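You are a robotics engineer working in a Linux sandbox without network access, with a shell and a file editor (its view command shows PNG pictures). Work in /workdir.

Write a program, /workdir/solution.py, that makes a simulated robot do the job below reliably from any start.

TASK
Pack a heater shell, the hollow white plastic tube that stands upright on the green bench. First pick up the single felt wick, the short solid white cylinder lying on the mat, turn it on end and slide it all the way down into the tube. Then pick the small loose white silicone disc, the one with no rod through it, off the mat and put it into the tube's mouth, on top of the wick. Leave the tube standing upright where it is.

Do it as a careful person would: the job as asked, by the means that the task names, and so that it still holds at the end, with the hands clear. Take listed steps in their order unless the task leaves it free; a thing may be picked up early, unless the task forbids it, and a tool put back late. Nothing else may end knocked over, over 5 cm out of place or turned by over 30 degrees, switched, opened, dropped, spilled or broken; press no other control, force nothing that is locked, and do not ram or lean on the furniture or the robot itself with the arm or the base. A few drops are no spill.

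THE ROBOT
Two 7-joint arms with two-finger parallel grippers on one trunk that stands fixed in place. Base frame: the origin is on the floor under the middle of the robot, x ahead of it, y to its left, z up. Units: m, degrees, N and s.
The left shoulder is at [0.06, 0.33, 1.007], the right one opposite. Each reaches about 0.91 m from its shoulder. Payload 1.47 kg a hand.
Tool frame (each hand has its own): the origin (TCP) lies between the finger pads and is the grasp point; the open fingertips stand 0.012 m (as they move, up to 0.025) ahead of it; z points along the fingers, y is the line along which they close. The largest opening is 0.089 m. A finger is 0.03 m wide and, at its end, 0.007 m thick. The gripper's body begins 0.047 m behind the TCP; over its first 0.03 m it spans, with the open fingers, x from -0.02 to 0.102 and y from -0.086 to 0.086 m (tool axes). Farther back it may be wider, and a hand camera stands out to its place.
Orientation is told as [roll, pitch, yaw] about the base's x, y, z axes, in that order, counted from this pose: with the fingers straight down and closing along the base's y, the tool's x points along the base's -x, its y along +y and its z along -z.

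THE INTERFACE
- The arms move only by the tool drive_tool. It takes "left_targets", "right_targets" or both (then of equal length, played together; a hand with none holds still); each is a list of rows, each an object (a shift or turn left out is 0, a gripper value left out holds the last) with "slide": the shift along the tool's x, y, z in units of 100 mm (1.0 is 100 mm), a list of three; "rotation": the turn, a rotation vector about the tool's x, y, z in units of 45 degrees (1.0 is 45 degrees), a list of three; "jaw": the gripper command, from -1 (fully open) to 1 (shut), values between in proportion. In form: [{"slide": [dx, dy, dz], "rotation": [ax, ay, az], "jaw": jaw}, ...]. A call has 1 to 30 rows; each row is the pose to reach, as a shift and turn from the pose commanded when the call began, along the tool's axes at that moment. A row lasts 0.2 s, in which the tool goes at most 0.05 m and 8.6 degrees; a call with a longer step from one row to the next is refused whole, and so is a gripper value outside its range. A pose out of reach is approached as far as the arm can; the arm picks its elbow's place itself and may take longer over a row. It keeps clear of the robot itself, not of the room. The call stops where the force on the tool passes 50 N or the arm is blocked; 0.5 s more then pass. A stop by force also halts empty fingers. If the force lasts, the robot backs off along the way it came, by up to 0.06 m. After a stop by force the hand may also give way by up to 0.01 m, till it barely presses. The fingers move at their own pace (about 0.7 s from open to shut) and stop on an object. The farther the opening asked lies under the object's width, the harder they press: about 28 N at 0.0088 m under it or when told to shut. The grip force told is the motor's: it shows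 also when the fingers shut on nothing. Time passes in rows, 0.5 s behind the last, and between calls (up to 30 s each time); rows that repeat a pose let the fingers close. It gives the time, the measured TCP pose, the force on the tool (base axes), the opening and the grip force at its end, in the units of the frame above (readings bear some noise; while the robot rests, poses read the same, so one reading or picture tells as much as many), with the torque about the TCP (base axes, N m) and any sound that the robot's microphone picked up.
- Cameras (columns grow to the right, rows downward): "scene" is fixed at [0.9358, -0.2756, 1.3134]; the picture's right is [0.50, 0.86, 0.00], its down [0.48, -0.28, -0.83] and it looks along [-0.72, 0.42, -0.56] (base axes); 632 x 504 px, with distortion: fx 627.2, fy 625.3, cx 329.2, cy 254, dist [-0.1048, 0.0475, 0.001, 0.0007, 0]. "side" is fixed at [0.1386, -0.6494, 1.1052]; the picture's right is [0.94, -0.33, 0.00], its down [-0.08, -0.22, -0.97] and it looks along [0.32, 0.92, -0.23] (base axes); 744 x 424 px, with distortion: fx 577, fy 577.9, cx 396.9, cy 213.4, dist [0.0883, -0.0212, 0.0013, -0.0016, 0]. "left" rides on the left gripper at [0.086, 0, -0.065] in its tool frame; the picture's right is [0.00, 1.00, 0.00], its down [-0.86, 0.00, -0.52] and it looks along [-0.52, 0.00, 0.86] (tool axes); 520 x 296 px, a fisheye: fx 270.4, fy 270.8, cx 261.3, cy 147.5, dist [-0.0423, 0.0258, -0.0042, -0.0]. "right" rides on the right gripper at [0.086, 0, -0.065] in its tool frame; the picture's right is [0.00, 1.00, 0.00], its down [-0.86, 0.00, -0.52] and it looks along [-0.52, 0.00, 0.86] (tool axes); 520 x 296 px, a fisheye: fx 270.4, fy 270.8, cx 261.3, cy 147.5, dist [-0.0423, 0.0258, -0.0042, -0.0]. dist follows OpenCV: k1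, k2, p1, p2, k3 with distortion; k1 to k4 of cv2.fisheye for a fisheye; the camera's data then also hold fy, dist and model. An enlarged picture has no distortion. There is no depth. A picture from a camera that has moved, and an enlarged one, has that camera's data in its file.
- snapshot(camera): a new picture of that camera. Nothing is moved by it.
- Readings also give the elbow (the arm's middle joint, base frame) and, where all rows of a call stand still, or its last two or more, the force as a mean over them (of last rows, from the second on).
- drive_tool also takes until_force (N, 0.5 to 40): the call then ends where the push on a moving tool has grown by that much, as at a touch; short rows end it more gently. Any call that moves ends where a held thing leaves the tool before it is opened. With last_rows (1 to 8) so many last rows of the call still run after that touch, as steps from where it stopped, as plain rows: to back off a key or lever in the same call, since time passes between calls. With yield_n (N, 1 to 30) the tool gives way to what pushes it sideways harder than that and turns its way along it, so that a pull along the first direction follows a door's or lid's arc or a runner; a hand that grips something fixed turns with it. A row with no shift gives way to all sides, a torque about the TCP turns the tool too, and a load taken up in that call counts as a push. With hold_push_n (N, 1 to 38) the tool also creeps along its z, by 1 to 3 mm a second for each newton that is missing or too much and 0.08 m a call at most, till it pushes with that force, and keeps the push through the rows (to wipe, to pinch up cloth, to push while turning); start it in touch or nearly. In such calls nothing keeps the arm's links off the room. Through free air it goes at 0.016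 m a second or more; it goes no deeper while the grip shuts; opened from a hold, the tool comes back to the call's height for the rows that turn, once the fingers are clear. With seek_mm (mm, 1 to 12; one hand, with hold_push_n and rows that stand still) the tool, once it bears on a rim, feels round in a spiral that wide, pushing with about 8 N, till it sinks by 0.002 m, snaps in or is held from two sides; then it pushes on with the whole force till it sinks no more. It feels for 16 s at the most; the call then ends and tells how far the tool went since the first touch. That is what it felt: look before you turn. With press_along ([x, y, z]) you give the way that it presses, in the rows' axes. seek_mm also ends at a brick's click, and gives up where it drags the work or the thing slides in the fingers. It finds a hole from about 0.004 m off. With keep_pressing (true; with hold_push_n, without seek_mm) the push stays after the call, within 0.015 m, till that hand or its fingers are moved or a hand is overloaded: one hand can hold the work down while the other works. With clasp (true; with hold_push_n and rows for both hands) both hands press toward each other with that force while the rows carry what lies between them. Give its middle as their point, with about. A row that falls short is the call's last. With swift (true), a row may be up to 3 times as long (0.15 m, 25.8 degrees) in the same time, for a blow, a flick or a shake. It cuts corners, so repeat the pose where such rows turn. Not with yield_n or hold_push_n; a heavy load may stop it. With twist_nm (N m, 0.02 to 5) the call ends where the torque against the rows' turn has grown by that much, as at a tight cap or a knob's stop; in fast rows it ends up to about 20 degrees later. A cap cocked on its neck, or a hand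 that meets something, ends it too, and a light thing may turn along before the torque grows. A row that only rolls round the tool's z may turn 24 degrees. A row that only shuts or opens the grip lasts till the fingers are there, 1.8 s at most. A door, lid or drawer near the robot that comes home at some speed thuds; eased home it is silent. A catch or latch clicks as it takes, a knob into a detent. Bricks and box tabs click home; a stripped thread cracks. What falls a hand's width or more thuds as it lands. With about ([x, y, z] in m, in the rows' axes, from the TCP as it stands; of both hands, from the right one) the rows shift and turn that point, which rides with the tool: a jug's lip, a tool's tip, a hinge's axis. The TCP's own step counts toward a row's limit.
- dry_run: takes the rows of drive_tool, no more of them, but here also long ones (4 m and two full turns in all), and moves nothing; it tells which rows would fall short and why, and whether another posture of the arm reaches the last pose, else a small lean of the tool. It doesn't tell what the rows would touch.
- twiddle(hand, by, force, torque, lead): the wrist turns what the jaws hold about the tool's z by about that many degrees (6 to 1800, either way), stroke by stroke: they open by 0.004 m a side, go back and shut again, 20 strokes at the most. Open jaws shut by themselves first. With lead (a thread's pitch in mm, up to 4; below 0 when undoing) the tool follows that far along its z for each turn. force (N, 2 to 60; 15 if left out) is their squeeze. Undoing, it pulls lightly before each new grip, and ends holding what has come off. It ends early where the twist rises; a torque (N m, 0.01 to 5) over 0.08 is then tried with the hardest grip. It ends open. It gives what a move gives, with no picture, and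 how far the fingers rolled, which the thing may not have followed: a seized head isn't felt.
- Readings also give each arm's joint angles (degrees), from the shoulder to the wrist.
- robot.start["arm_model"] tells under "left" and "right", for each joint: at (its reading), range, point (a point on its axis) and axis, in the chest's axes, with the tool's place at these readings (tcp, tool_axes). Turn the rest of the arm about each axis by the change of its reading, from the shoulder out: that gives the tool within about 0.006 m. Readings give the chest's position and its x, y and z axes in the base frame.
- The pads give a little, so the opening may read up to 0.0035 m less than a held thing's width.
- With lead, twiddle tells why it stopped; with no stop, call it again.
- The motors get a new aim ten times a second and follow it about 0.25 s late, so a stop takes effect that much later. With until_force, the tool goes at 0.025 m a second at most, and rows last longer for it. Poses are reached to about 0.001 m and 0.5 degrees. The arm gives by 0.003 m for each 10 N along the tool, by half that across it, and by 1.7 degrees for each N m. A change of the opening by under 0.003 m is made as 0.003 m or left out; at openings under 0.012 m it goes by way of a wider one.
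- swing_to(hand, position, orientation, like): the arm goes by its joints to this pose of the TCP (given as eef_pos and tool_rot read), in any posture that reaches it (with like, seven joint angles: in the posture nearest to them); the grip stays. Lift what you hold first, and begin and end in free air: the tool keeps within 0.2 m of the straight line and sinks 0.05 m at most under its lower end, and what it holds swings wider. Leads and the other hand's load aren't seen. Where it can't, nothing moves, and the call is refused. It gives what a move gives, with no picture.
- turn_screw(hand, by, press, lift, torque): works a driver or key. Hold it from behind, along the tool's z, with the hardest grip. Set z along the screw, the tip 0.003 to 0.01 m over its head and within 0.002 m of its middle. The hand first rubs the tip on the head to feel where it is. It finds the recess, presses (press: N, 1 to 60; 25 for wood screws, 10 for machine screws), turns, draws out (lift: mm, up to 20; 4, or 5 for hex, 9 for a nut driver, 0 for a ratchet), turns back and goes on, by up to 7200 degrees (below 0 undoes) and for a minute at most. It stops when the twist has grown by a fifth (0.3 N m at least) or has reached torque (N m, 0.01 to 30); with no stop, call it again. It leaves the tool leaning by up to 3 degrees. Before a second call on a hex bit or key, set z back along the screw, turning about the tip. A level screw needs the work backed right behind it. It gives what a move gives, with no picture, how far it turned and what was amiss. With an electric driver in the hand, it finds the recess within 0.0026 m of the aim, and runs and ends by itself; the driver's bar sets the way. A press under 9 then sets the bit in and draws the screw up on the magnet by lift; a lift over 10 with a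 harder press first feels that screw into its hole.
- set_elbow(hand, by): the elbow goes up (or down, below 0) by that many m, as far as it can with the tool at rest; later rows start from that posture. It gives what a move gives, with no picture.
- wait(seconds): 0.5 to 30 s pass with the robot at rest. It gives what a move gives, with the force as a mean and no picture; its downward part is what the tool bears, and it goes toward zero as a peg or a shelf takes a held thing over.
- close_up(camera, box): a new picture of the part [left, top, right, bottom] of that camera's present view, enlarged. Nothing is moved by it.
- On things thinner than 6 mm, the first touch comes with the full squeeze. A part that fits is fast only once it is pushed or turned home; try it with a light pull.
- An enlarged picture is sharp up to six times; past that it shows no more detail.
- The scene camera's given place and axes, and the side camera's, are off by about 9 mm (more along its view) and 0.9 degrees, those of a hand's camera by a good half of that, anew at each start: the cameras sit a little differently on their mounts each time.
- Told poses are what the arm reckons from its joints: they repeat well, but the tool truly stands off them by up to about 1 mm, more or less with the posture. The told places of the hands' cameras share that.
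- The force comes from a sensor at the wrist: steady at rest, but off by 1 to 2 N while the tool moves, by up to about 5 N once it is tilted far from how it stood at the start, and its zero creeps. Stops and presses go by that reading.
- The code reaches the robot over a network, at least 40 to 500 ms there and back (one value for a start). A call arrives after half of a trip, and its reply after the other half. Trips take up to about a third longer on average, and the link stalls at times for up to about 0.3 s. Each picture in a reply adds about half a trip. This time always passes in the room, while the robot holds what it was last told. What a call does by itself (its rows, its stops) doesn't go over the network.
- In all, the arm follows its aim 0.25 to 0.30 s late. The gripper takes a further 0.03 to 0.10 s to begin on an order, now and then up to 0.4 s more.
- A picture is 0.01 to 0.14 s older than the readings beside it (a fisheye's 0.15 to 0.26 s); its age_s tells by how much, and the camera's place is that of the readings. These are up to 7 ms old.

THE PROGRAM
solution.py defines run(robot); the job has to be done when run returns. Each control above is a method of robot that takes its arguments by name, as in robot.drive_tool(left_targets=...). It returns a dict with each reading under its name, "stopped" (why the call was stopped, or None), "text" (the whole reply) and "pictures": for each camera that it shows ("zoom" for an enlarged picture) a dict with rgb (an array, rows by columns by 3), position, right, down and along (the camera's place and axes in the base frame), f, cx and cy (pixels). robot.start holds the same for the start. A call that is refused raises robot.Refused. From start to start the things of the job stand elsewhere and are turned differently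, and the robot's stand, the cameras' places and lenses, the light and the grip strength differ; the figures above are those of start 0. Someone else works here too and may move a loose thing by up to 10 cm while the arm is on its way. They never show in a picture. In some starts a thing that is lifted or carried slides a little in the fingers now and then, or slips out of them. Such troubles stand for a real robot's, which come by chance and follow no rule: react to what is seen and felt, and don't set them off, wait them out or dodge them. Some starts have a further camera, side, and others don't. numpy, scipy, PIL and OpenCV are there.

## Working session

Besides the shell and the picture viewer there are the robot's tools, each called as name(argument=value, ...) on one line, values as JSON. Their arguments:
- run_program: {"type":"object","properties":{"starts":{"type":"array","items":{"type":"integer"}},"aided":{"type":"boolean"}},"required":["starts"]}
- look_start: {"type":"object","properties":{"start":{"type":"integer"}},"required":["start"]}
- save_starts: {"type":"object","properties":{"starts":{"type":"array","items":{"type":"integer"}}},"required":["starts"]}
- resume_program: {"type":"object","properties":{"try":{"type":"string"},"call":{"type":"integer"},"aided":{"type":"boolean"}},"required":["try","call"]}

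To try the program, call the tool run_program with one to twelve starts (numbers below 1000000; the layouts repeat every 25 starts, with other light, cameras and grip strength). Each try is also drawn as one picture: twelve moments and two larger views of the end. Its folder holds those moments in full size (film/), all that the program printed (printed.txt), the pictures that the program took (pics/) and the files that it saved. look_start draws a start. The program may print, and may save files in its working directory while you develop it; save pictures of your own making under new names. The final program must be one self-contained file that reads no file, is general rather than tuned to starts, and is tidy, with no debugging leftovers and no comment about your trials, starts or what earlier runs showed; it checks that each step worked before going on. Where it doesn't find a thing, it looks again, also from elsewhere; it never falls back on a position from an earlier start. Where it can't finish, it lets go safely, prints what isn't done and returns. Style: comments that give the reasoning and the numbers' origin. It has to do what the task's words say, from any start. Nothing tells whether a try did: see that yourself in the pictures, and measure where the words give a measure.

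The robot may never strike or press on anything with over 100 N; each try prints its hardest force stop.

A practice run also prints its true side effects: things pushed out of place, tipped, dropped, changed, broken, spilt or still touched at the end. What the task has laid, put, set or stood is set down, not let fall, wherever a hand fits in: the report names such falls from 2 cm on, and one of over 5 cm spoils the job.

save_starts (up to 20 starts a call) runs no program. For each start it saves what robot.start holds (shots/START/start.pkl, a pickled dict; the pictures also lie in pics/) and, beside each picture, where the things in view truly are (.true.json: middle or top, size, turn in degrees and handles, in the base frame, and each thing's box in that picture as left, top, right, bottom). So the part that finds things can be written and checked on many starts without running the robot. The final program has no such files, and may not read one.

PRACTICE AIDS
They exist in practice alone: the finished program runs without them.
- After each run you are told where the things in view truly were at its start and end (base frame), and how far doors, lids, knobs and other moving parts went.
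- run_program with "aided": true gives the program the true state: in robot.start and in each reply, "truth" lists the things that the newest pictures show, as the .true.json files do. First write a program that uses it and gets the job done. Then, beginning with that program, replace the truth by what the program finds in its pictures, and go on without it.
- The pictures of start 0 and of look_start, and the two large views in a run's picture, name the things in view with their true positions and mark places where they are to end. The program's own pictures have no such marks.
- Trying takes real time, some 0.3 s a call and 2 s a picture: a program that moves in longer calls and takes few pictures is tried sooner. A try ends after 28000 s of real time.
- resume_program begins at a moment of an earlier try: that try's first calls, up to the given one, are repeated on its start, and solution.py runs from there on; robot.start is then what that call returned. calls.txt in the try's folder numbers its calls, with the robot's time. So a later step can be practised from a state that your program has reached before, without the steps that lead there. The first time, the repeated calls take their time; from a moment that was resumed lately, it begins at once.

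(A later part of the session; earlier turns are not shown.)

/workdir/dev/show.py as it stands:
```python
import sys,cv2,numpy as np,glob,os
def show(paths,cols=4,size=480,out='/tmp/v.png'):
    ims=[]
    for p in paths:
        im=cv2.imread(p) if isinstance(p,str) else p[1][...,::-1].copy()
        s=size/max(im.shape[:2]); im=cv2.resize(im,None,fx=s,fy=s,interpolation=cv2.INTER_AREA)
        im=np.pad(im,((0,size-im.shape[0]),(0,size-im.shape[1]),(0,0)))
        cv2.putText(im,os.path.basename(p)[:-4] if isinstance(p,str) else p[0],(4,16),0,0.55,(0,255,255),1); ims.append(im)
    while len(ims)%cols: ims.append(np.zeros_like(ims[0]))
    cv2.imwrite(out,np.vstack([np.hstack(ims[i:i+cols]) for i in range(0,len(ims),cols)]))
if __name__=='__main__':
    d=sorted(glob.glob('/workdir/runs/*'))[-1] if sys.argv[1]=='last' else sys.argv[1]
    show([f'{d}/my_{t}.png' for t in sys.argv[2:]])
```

```bash
cd /workdir && cat dev/build.py dev/p9_tape.py dev/replay.py dev/pics.py; ls dev runs
```

```text
"""build.py [final] [extra.py] [resume=RUN:N]"""
import sys,re,glob
def source(extra=(),resume=None,final=False):
    s=''.join(open(f'/workdir/dev/{p}.py').read() for p in('p1_vision','p2_hand','p3_job'))
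    if final:
        return re.sub(r'(?m)^ *note\(.*\n','',s)
    for e in extra: s+='\n\n'+open(e).read()
    return s+f'\nRESUME = {resume or ()}\n'+open('/workdir/dev/p9_tape.py').read()
def folder(run): return sorted(glob.glob(f'/workdir/runs/{run}*'))[-1]
if __name__=='__main__':
    a=sys.argv[1:]; resume=None
    for x in a:
        if x.startswith('resume='):
            r,n=x[7:].split(':'); resume=(folder(r)+'/tape.pkl',int(n))
    s=source([x for x in a if x.endswith('.py')],resume,'final' in a)
    compile(s,'solution.py','exec'); open('/workdir/solution.py','w').write(s); print(len(s.splitlines()),'lines')


# ---------------------------------------------------------------- development only
import pickle as _pickle, traceback as _traceback


def _pack(reply):
    reply = dict(reply)
    if reply.get("pictures"):
        reply["pictures"] = {k: dict(p, rgb=cv2.imencode(".png", np.asarray(p["rgb"]))[1]) for k, p in reply["pictures"].items()}
    return reply


def _unpack(reply):
    reply = dict(reply)
    if reply.get("pictures"):
        reply["pictures"] = {k: dict(p, rgb=cv2.imdecode(p["rgb"], 1)) for k, p in reply["pictures"].items()}
    return reply


class TapeEnd(BaseException):
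    pass


class Tape:
    """Records every reply; feeds the first `count` replies of an earlier tape back before going live."""

    def __init__(self, robot, path=None, count=0):
        self.live, self.count, self.n = robot, count, 0
        self.old = _pickle.load(open(path, "rb")) if path else None
        self.start = _unpack(self.old[0][2]) if path else robot.start
        self.tape = [("start", {}, _pack(self.start))]
        self.Refused = robot.Refused if robot else RuntimeError

    def __getattr__(self, name):
        def call(**kw):
            self.n += 1
            if self.n <= self.count and self.n < len(self.old):
                if self.old[self.n][0] != name:
                    print("TAPE DIVERGES at", self.n, name, self.old[self.n][0])
                    raise TapeEnd()
                self.tape.append(self.old[self.n])
                self.last = _unpack(self.old[self.n][2])
                return self.last
            if self.live is None:
                raise TapeEnd()
            self.last = getattr(self.live, name)(**kw)
            self.tape.append((name, kw, _pack(self.last)))
            return self.last
        return call


TAPE = None
QUIET = False


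def note(*words):
    if TAPE.live is None or TAPE.n >= TAPE.count:
        print(f"[{TAPE.n}]", *[np.round(w, 2).tolist() if isinstance(w, (np.ndarray, float, np.floating)) else w for w in words])


_run = run


def run(robot):
    global TAPE
    TAPE = Tape(robot, *RESUME)
    try:
        _run(TAPE)
    finally:
        if robot:
            _pickle.dump(TAPE.tape, open("tape.pkl", "wb"))
"""replay.py RUN [from] [to] [extra.py]: reruns the current program on a tape, drawing every fit."""
import sys,types,pickle; sys.path.insert(0,'/workdir/dev')
import build,numpy as np,cv2
from show import show
def load(run,extra=(),count=10**6):
    S=types.ModuleType('S'); exec(compile(build.source(extra,(build.folder(run)+'/tape.pkl',count)),'sol','exec'),S.__dict__); return S
def draw(S,fit,crop=True):
    view=fit.view; im=np.ascontiguousarray(view.rgb.astype(np.uint8)); m=S.Marks(view,fit.part,S.squashed(fit.pose,fit.way,fit.share))
    off,con=S.nearest_edges(view,fit.smooth,m,2.5); hid=~view.shows(m.pixels)
    for p,o,c,h in zip(m.pixels,off,con,hid):
        cv2.circle(im,tuple(int(x) for x in np.round(p*16)),18,(0,0,255) if h else (0,255,0) if abs(o-fit.swell)<0.9 and c>4 else (255,0,0),-1,cv2.LINE_AA,4)
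    if crop:
        lo,hi=m.pixels.min(0),m.pixels.max(0); c=(lo+hi)/2; h=(hi-lo).max()/2+35
        x0,y0=np.maximum(c-h,0).astype(int); im=im[y0:int(c[1]+h),x0:int(c[0]+h)]
    return im if im.size else np.zeros((10,10,3),np.uint8)
def replay(run,extra=(),quiet=False):
    S=load(run,extra); fits=[]; init=S.Fit.__init__
    def hooked(self,*a,**k): init(self,*a,**k); fits.append((S.TAPE.n,self))
    S.Fit.__init__=hooked
    if quiet: S.note=lambda *a:None
    try: S.run(None)
    except S.TapeEnd: pass
    except Exception:
        import traceback; traceback.print_exc(limit=-3)
    return S,fits
if __name__=='__main__':
    a=[x for x in sys.argv[1:] if not x.endswith('.py')]
    S,fits=replay(a[0],[x for x in sys.argv[1:] if x.endswith('.py')])
    lo,hi=(int(a[1]) if len(a)>1 else 0),(int(a[2]) if len(a)>2 else 10**6)
    last={n:f for n,f in fits if lo<=n<=hi}
    ims=[(f'{n} {f.part.name} {f.support:.2f}',draw(S,f)) for n,f in last.items()]
    if ims: show(ims,4 if len(ims)<=12 else 6,440 if len(ims)<=12 else 320)
"""pics.py RUN n1 n2 ... | from-to : the raw pictures of those calls."""
import sys,pickle; sys.path.insert(0,'/workdir/dev')
import build,cv2
from show import show
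tape=pickle.load(open(build.folder(sys.argv[1])+'/tape.pkl','rb')); ims=[]
for a in sys.argv[2:]:
    lo,hi=(a.split('-')*2)[:2]
    for n in range(int(lo),min(int(hi)+1,len(tape))):
        for k,p in (tape[n][2].get('pictures') or {}).items(): ims.append((f'{n} {k}',cv2.imdecode(p['rgb'],1)))
show(ims,min(4,len(ims)) if len(ims)<=12 else 6,480 if len(ims)<=12 else 320)
dev:
ba.py
ba2.py
base.py
build.py
e1.py
e2.py
e3.py
e4.py
fit0.py
joints.py
old
p1_vision.py
p2_hand.py
p3_job.py
p9_tape.py
pics.py
replay.py
show.py
topview.py
viz.py
x1.py
x2.py

runs:
003_start0
004_start0
005_start0
006_start0
007_start0
008_start0
008_start1
009_start0
009_start3
010_start0
010_start19
011_start0
011_start1
```

```bash
cd /workdir && cat runs/011_start0/printed.txt; echo ------; cat runs/011_start1/printed.txt; cat dev/show.py; cat dev/ba2.py
```

```text
[9] measure tube [486.15, 43.85, 796.98] [-0.05, 0.05, 1.0] 0.21
[10] measure tube [574.02, 88.36, 790.39] [0.01, -0.0, 1.0] 0.83
[14] measure wick [468.36, 51.79, 751.62] [-0.71, 0.71, -0.0] 1.0
[18] measure tube [573.73, 85.94, 792.68] [0.01, 0.01, 1.0] 0.94
[21] measure tube [577.99, 90.36, 799.4] [0.0, -0.0, 1.0] 0.86
[24] measure tube [579.44, 85.26, 799.5] [-0.0, 0.0, 1.0] 0.96
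[27] measure tube [579.45, 85.34, 799.12] [0.0, 0.0, 1.0] 0.98
[30] measure tube [579.31, 85.57, 799.22] [0.04, 0.07, 1.0] 0.91
[30] calibrated 5 [3.85, 0.03, -8.06] [0.46, 0.08, -0.61] [579.56, 85.32, 799.78] 1.61
[36] measure wick [473.7, 50.73, 758.3] [-0.71, 0.7, -0.0] 0.99
[36] grip right [-44.39, -7.0] 2.54
[40] measure wick [473.73, 49.16, 759.0] [-0.71, 0.7, -0.01] 1.0
[43] floor -0.24
[46] measure wick [473.43, 49.54, 758.71] [-0.71, 0.7, -0.01] 0.86
[48] settle [-0.25, 0.23, -0.29]
[49] gripped 14.0 4.4
[49] held [-19.16, -0.0, 21.27] 82.9
[54] in hand [-19.48, 0.05, 20.7] 82.31 0.92 0.81 0.4
[55] rim [-0.3, 1.96, -1.11] 0.52 part at [6.88, -102.42, 18.71]
[59] measure tube [579.54, 85.87, 799.08] [-0.03, 0.02, 1.0] 0.82
[62] in hand [-19.31, 0.08, 20.57] 82.21 0.95 0.8 0.38
[63] rim [0.06, 1.34, -0.69] 0.52 part at [6.68, -101.56, 18.4]
[67] measure tube [579.42, 85.67, 799.13] [-0.02, 0.03, 1.0] 0.88
[70] in hand [-20.17, 0.19, 20.81] 77.98 0.95 0.8 0.34
[71] rim [-0.14, 1.65, -0.62] 0.49 part at [6.34, -100.87, 17.86]
While packing the wick: the tube does not show from the hand
[81] measure tube [579.33, 85.28, 799.72] [0.0, 0.01, 1.0] 0.97
[82] seated wick [0.05, -0.04, 1.62] 2.5 0.11
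[85] measure tube [579.75, 85.24, 800.1] [0.0, 0.0, 1.0] 0.95
[86] seated wick [0.0, 0.0, 2.99] 2.71 0.07
[89] measure tube [579.57, 85.26, 799.86] [0.0, -0.0, 1.0] 0.71
[93] measure tube [479.82, 58.81, 799.65] [-0.06, -0.0, 1.0] 0.12
[94] measure tube [579.38, 85.82, 799.31] [-0.02, 0.03, 1.0] 0.94
[95] seated wick [0.01, 0.01, -5.22] 0.38 0.98
[99] measure wick [473.06, 50.86, 757.87] [-0.73, 0.69, 0.0] 0.96
[105] measure wick [472.7, 50.79, 758.15] [-0.73, 0.69, -0.01] 0.97
[105] grip right [-43.45, -7.0] 2.52
[109] measure wick [473.04, 49.56, 759.03] [-0.73, 0.69, -0.01] 1.0
[112] floor -0.44
[115] measure wick [472.98, 49.56, 759.01] [-0.72, 0.69, -0.01] 0.87
[117] settle [0.05, -0.34, 0.32]
[118] gripped 14.0 3.8
[118] held [-19.69, -0.0, 22.02] 82.7
[123] in hand [-19.7, 0.21, 20.69] 78.56 0.93 0.82 0.35
[124] rim [0.12, 1.09, -0.49] 0.71 part at [6.76, -102.3, 18.44]
[128] in hand [-22.08, 0.19, 21.18] 78.22 0.93 0.81 0.37
[129] rim [0.31, -1.08, 0.66] 0.96 part at [-0.95, 0.89, 9.06]
[131] settle [-0.16, 0.14, 0.39]
[132] in hand [-22.08, 0.19, 21.15] 78.25 0.92 0.81 0.37
[135] entered 23.51 of 23.9 True [0.35, 0.04] [-27.3, 76.1, 64.2, 99.3, 36.1, 30.4, -123.6]
[141] measure tube [579.31, 85.26, 799.67] [0.0, 0.01, 1.0] 0.98
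[142] seated wick [-0.1, -0.24, -0.82] 0.68 0.73
[146] measure disc [454.02, -66.13, 751.74] [-0.0, 0.01, 1.0] 1.0
[152] measure disc [453.92, -64.18, 752.24] [-0.0, 0.02, 1.0] 1.0
[152] grip right [40.0, 20.0] 21.77
[156] measure disc [453.62, -64.81, 752.6] [0.0, -0.0, 1.0] 1.0
[159] floor -0.12
[162] measure disc [453.54, -64.8, 752.72] [-0.0, -0.0, 1.0] 1.0
[164] settle [-0.02, 0.24, -0.31]
[165] gripped 17.2 8.1
[165] held [-11.8, 0.0, 24.57] 19.9
[169] in hand [-11.87, 0.03, 24.57] 20.25 1.0 1.0 0.25
[170] rim [-0.51, 0.52, 0.21] 0.8 part at [-38.64, -31.9, 18.06]
[174] in hand [-11.86, 0.02, 24.55] 20.24 0.96 1.0 0.25
[175] rim [0.19, -0.47, -0.02] 1.0 part at [0.07, -0.02, 12.21]
[177] settle [0.26, -0.01, 0.22]
[178] in hand [-11.87, 0.03, 24.56] 20.22 0.98 1.0 0.31
[180] entered 1.3 of 1.17 False [0.32, 0.16] [36.2, 35.1, 2.7, 99.2, -2.9, 25.5, 1.8]
[181] in hand [-11.97, 0.07, 24.63] 20.43 0.92 1.0 0.33
[187] measure tube [579.01, 85.47, 799.91] [0.0, 0.01, 1.0] 0.83
[188] seated disc [0.49, 0.15, -0.17] 0.12 1.0
Done: the wick is at the bottom of the tube and the disc lies on it.
------
[9] measure tube [518.64, 17.46, 784.14] [0.03, 0.01, 1.0] 0.19
[10] measure tube [619.26, 52.91, 797.05] [0.0, -0.01, 1.0] 0.93
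[14] measure wick [513.49, 17.12, 755.5] [-0.71, 0.7, -0.01] 1.0
[18] measure tube [618.76, 52.45, 795.37] [0.01, -0.0, 1.0] 0.96
[21] measure tube [618.54, 47.58, 800.24] [0.0, -0.0, 1.0] 0.87
[24] measure tube [615.07, 49.54, 799.8] [0.0, 0.0, 1.0] 0.96
[27] measure tube [615.05, 50.35, 799.13] [-0.0, 0.01, 1.0] 0.98
[30] measure tube [615.27, 50.21, 800.24] [0.0, 0.01, 1.0] 0.92
[30] calibrated 5 [-0.82, 4.51, -2.19] [-0.31, 0.2, 0.69] [615.06, 50.18, 799.85] 1.63
[36] measure wick [509.13, 14.22, 758.01] [-0.7, 0.71, -0.0] 0.99
[36] grip right [-45.23, -7.0] 2.42
[40] measure wick [509.28, 14.44, 758.65] [-0.7, 0.71, -0.01] 1.0
[43] floor -0.74
[46] measure wick [509.49, 14.14, 758.84] [-0.7, 0.71, -0.01] 0.9
[48] settle [0.01, 0.01, -0.19]
[49] gripped 14.0 4.2
[49] held [-19.27, -0.0, 21.5] 82.6
[54] in hand [-20.17, -0.02, 20.33] 80.88 0.94 0.81 0.36
[55] rim [0.74, 1.1, -0.71] 0.83 part at [-1.63, -101.95, 18.11]
[59] in hand [-20.08, -0.01, 20.22] 80.82 0.88 0.81 0.38
[60] rim [-0.76, -1.43, 0.76] 0.87 part at [0.61, 1.02, 10.87]
[62] settle [-0.2, 0.6, 0.08]
[64] settle [-0.1, 0.2, 0.18]
[65] in hand [-20.24, -0.01, 20.39] 80.91 0.9 0.81 0.34
[67] entered -1.0 of 22.11 True [-0.14, 0.78] [-25.8, 66.1, 55.9, 97.1, 56.0, 39.0, -135.7]
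[70] in hand [-20.3, 0.04, 20.41] 80.98 0.91 0.81 0.4
[71] rim [0.29, -0.13, -0.02] 0.91 part at [-0.36, -0.05, 11.5]
[73] settle [-0.25, -0.27, -0.54]
[75] settle [0.41, -0.36, 0.03]
[77] settle [0.21, -0.26, 0.73]
[78] in hand [-20.12, 0.04, 20.24] 80.85 0.89 0.81 0.36
[81] entered 22.46 of 22.0 False [0.27, 0.05] [-24.9, 69.1, 54.6, 95.3, 54.9, 39.4, -136.7]
[87] measure tube [615.24, 50.2, 799.56] [-0.0, 0.01, 1.0] 0.97
[88] seated wick [-0.06, -0.27, -1.23] 2.12 0.78
[92] measure disc [623.49, -228.58, 751.92] [-0.01, 0.01, 1.0] 0.99
[98] measure disc [624.35, -228.13, 751.99] [-0.02, 0.03, 1.0] 1.0
[98] grip right [40.0, 20.0] 14.39
[102] measure disc [624.5, -227.68, 752.75] [0.0, 0.0, 1.0] 0.97
[105] floor -0.82
[108] measure disc [624.42, -227.73, 752.52] [0.0, -0.0, 1.0] 1.0
[110] settle [0.05, -0.13, 0.4]
[111] gripped 17.2 8.4
[111] held [-11.8, -0.0, 25.31] 20.0
[115] in hand [-11.35, 0.09, 24.46] 20.77 1.0 1.0 0.21
[116] rim [0.12, -0.06, 0.19] 0.88 part at [-39.96, -27.81, 18.69]
[120] in hand [-11.53, 0.06, 24.68] 20.53 0.94 1.0 0.26
[121] rim [-0.21, -0.02, 0.15] 1.0 part at [0.32, 0.15, 11.13]
[123] settle [0.49, 0.04, -0.33]
[125] settle [0.39, -0.06, -0.23]
[127] settle [-0.16, 0.18, 0.01]
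[128] in hand [-11.32, 0.08, 24.43] 20.41 1.0 1.0 0.22
[130] entered 1.35 of 0.68 False [0.15, 0.28] [40.4, 36.6, -6.6, 96.9, 6.2, 26.5, -3.8]
[131] in hand [-11.79, 0.06, 24.91] 20.9 1.0 1.01 0.28
[137] measure tube [615.55, 50.49, 799.79] [-0.0, 0.01, 1.0] 0.96
[138] seated disc [0.27, -0.31, -0.25] 0.36 0.97
Done: the wick is at the bottom of the tube and the disc lies on it.
import sys,cv2,numpy as np,glob,os
def show(paths,cols=4,size=480,out='/tmp/v.png'):
    ims=[]
    for p in paths:
        im=cv2.imread(p) if isinstance(p,str) else p[1][...,::-1].copy()
        s=size/max(im.shape[:2]); im=cv2.resize(im,None,fx=s,fy=s,interpolation=cv2.INTER_AREA)
        im=np.pad(im,((0,size-im.shape[0]),(0,size-im.shape[1]),(0,0)))
        cv2.putText(im,os.path.basename(p)[:-4] if isinstance(p,str) else p[0],(4,16),0,0.55,(0,255,255),1); ims.append(im)
    while len(ims)%cols: ims.append(np.zeros_like(ims[0]))
    cv2.imwrite(out,np.vstack([np.hstack(ims[i:i+cols]) for i in range(0,len(ims),cols)]))
if __name__=='__main__':
    d=sorted(glob.glob('/workdir/runs/*'))[-1] if sys.argv[1]=='last' else sys.argv[1]
    show([f'{d}/my_{t}.png' for t in sys.argv[2:]])
import sys; sys.path.insert(0,'/workdir/dev')
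import replay as RP, numpy as np, io, contextlib, pickle
from scipy.optimize import least_squares
MM=1e-3
data=[]
def jac(S,model,chest,q):
    T=S.Pose(chest['p'],chest['R']); J=[]
    for at,pt,ax,a in zip(model['at'],model['point'],model['axis'],q):
        pt,ax=np.array(pt),np.array(ax)
        J.append((T.at(pt),T.R@ax))
        R=S.turn(ax*np.radians(a-at)); T=T*S.Pose(pt-R@pt,R)
    return J
for run in ('010_start0','010_start19'):
    with contextlib.redirect_stdout(io.StringIO()):
        S,fits=RP.replay(run,['dev/old/p1_vision.py','dev/old/p2_hand.py','dev/old/p3_job.py','dev/x2.py'],quiet=True)
    tape=S.TAPE.old; st=tape[0][2]
    views=[]
    for n,f in fits:
        if n<10 or f.support<0.9: continue
        k=n
        while 'right_eef_pos' not in tape[k][2]: k-=1
        r=tape[k][2]
        tool=S.Pose(r['right_eef_pos'],S.Rotation.from_euler('xyz',r['right_tool_rot'],degrees=True).as_matrix()@S.TOOL_DOWN)
        m=S.Marks(f.view,f.part,f.pose)
        off0,con=S.nearest_edges(f.view,f.smooth,m,2.0)
        off,_=S.nearest_edges(f.view,S.cv2.GaussianBlur(255*(f.view.rgb/255)**float(__import__('os').environ.get('G',1)),(0,0),0.7),m,2.0)
        ok=(con>6)&(abs(off0-f.swell)<1.5)&(abs(off-off0)<1.2)
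        J=jac(S,st['arm_model']['right'],dict(p=st['chest position'],R=np.array(st['chest axes']).T),r['right_joint angles'])
        views.append(dict(n=n,part=f.part.name,tool=tool,view=f.view,pose=f.pose,local=m.local[ok],normal=m.normal[ok],target=(m.pixels+m.normal*off[:,None])[ok],con=con[ok],mount=tool.inverse()*f.view.pose,swell=f.swell,focal=f.view.focal.copy(),
            Jv=np.array([np.cross(a,tool.p-p) for p,a in J]).T,Jw=np.array([a for p,a in J]).T))
    data.append(views)
names=['t_out','t_in','w_r','w_h','w_cr','w_ch','d_r','d_h','t_foot','d_ch','w_hole','d_hole','swell','t_len']
def reshape(part,L,s):
    L=L/MM; r=np.linalg.norm(L[:,:2],axis=1); u=L[:,:2]/r[:,None]; z=L[:,2].copy(); dr=np.zeros(len(r))
    if part=='tube':
        dr=np.where(r>9.9,s[0]-s[8]*z/50,s[1]); z=z*(1+s[13]/50)
    else:
        R,H=(8.6,18) if part=='wick' else (8.8,2.7); a=s[2:6] if part=='wick' else s[6:10]*[1,1,0,1]
        t=np.clip((abs(z)-(H-0.6))/0.6,0,1)
        dr=a[0]-t*a[2]
        z=z+np.sign(z)*(a[1]*np.clip(abs(z)/(H-.6),0,1)-(1-t)*a[3]*np.clip(abs(z)/(H-.6),0,1))
        dr=np.where(r<2,s[10] if part=='wick' else s[11],dr)
    return np.c_[u*(r+dr)[:,None],z]*MM
RES=[]
ZW=float(sys.argv[1])
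def res(x,verbose=False):
    s=x[:14]; i=14; out=[s/1.0]
    for views in data:
        mount=views[-1]['mount']*S.Pose(x[i:i+3]*MM,S.turn(x[i+3:i+6]*0.01)); out.append(x[i:i+6]/5); i+=6
        dq=x[i:i+7]; i+=7; out.append(dq/2.0); fs=x[i]; i+=1; out.append([fs/0.5])
        P={}
        for p in('tube','wick','disc'):
            P[p]=[v for v in views if v['part']==p][-1]['pose'].p+x[i:i+3]*MM; i+=3
        out.append(np.array([P['tube'][2]/MM-50-s[13]-(P['wick'][2]/MM-(8.5+s[2])*0.99),P['tube'][2]/MM-50-s[13]-(P['disc'][2]/MM-2.5-s[7])])/ZW)
        if verbose: print({k:np.round(v*1000,2) for k,v in P.items()},'dq mrad',dq.round(2),'f%',round(fs,2))
        for v in views:
            e=x[i:i+7]; i+=7
            pose=S.Pose(P[v['part']]+e[:3]*MM,S.turn(e[3:6]*0.01)@v['pose'].R)
            v['view'].pose=v['tool'].moved(v['Jv']@dq*1e-3,v['Jw']@dq*1e-3)*mount; v['view'].focal=v['focal']*(1+fs/100)
            px=v['view'].project(pose.at(reshape(v['part'],v['local'],s)))
            r=np.sum((px-v['target'])*v['normal'],1)+s[12]+e[6]
            ax=pose.axis[2:]/0.002 if v['part']=='wick' else pose.axis[:2]/0.002
            out+=[r/0.8,e[:3]/0.15,[e[6]/0.15],ax,e[3:6]/10]
            if verbose: RES.append(np.c_[v['con'],r])
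            if verbose and len(sys.argv)>2: print(v['n'],v['part'],round(r.std(),2),e.round(2))
    return np.concatenate(out)
n=14+sum(23+7*len(v) for v in data)
x=np.zeros(n)
for it in range(4):
    e=res(x); J=np.array([(res(x+d)-e)/1e-4 for d in np.eye(n)*1e-4]).T
    x=x-np.linalg.lstsq(J,e,rcond=None)[0]; print(0.5*np.sum(res(x)**2))
res(x,True)
print({k:round(float(v),3) for k,v in zip(names,x[:14])})
print('sd',np.sqrt(np.diag(np.linalg.inv(J.T@J)))[:14].round(3))

R=np.concatenate(RES)
print([(lo,round(R[(R[:,0]>=lo)&(R[:,0]<hi),1].mean(),2),round(R[(R[:,0]>=lo)&(R[:,0]<hi),1].std(),2)) for lo,hi in((6,10),(10,20),(20,30),(30,45),(45,60),(60,80),(80,200))])
```

```bash
cd /workdir && python3 dev/replay.py 011_start1 > /tmp/out.txt; tail -5 /tmp/out.txt; ls runs/011_start1 runs/011_start1/film
```

```text
[130] entered 1.35 of 0.68 False [0.15, 0.28] [40.4, 36.6, -6.6, 96.9, 6.2, 26.5, -3.8]
[131] in hand [-11.79, 0.06, 24.91] 20.9 1.0 1.01 0.28
[137] measure tube [615.55, 50.49, 799.79] [-0.0, 0.01, 1.0] 0.96
[138] seated disc [0.27, -0.31, -0.25] 0.36 0.97
Done: the wick is at the bottom of the tube and the disc lies on it.
runs/011_start1:
calls.txt
film
film.png
pics
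printed.txt
solution.py
tape.pkl

runs/011_start1/film:
00_0s.png
01_12s.png
02_32s.png
03_46s.png
04_60s.png
05_79s.png
06_92s.png
07_113s.png
08_128s.png
09_143s.png
10_169s.png
11_178s.png
```

```bash
cd /workdir && python3 dev/replay.py 011_start1 50 90 > /tmp/out.txt
```

```text
(no output)
```

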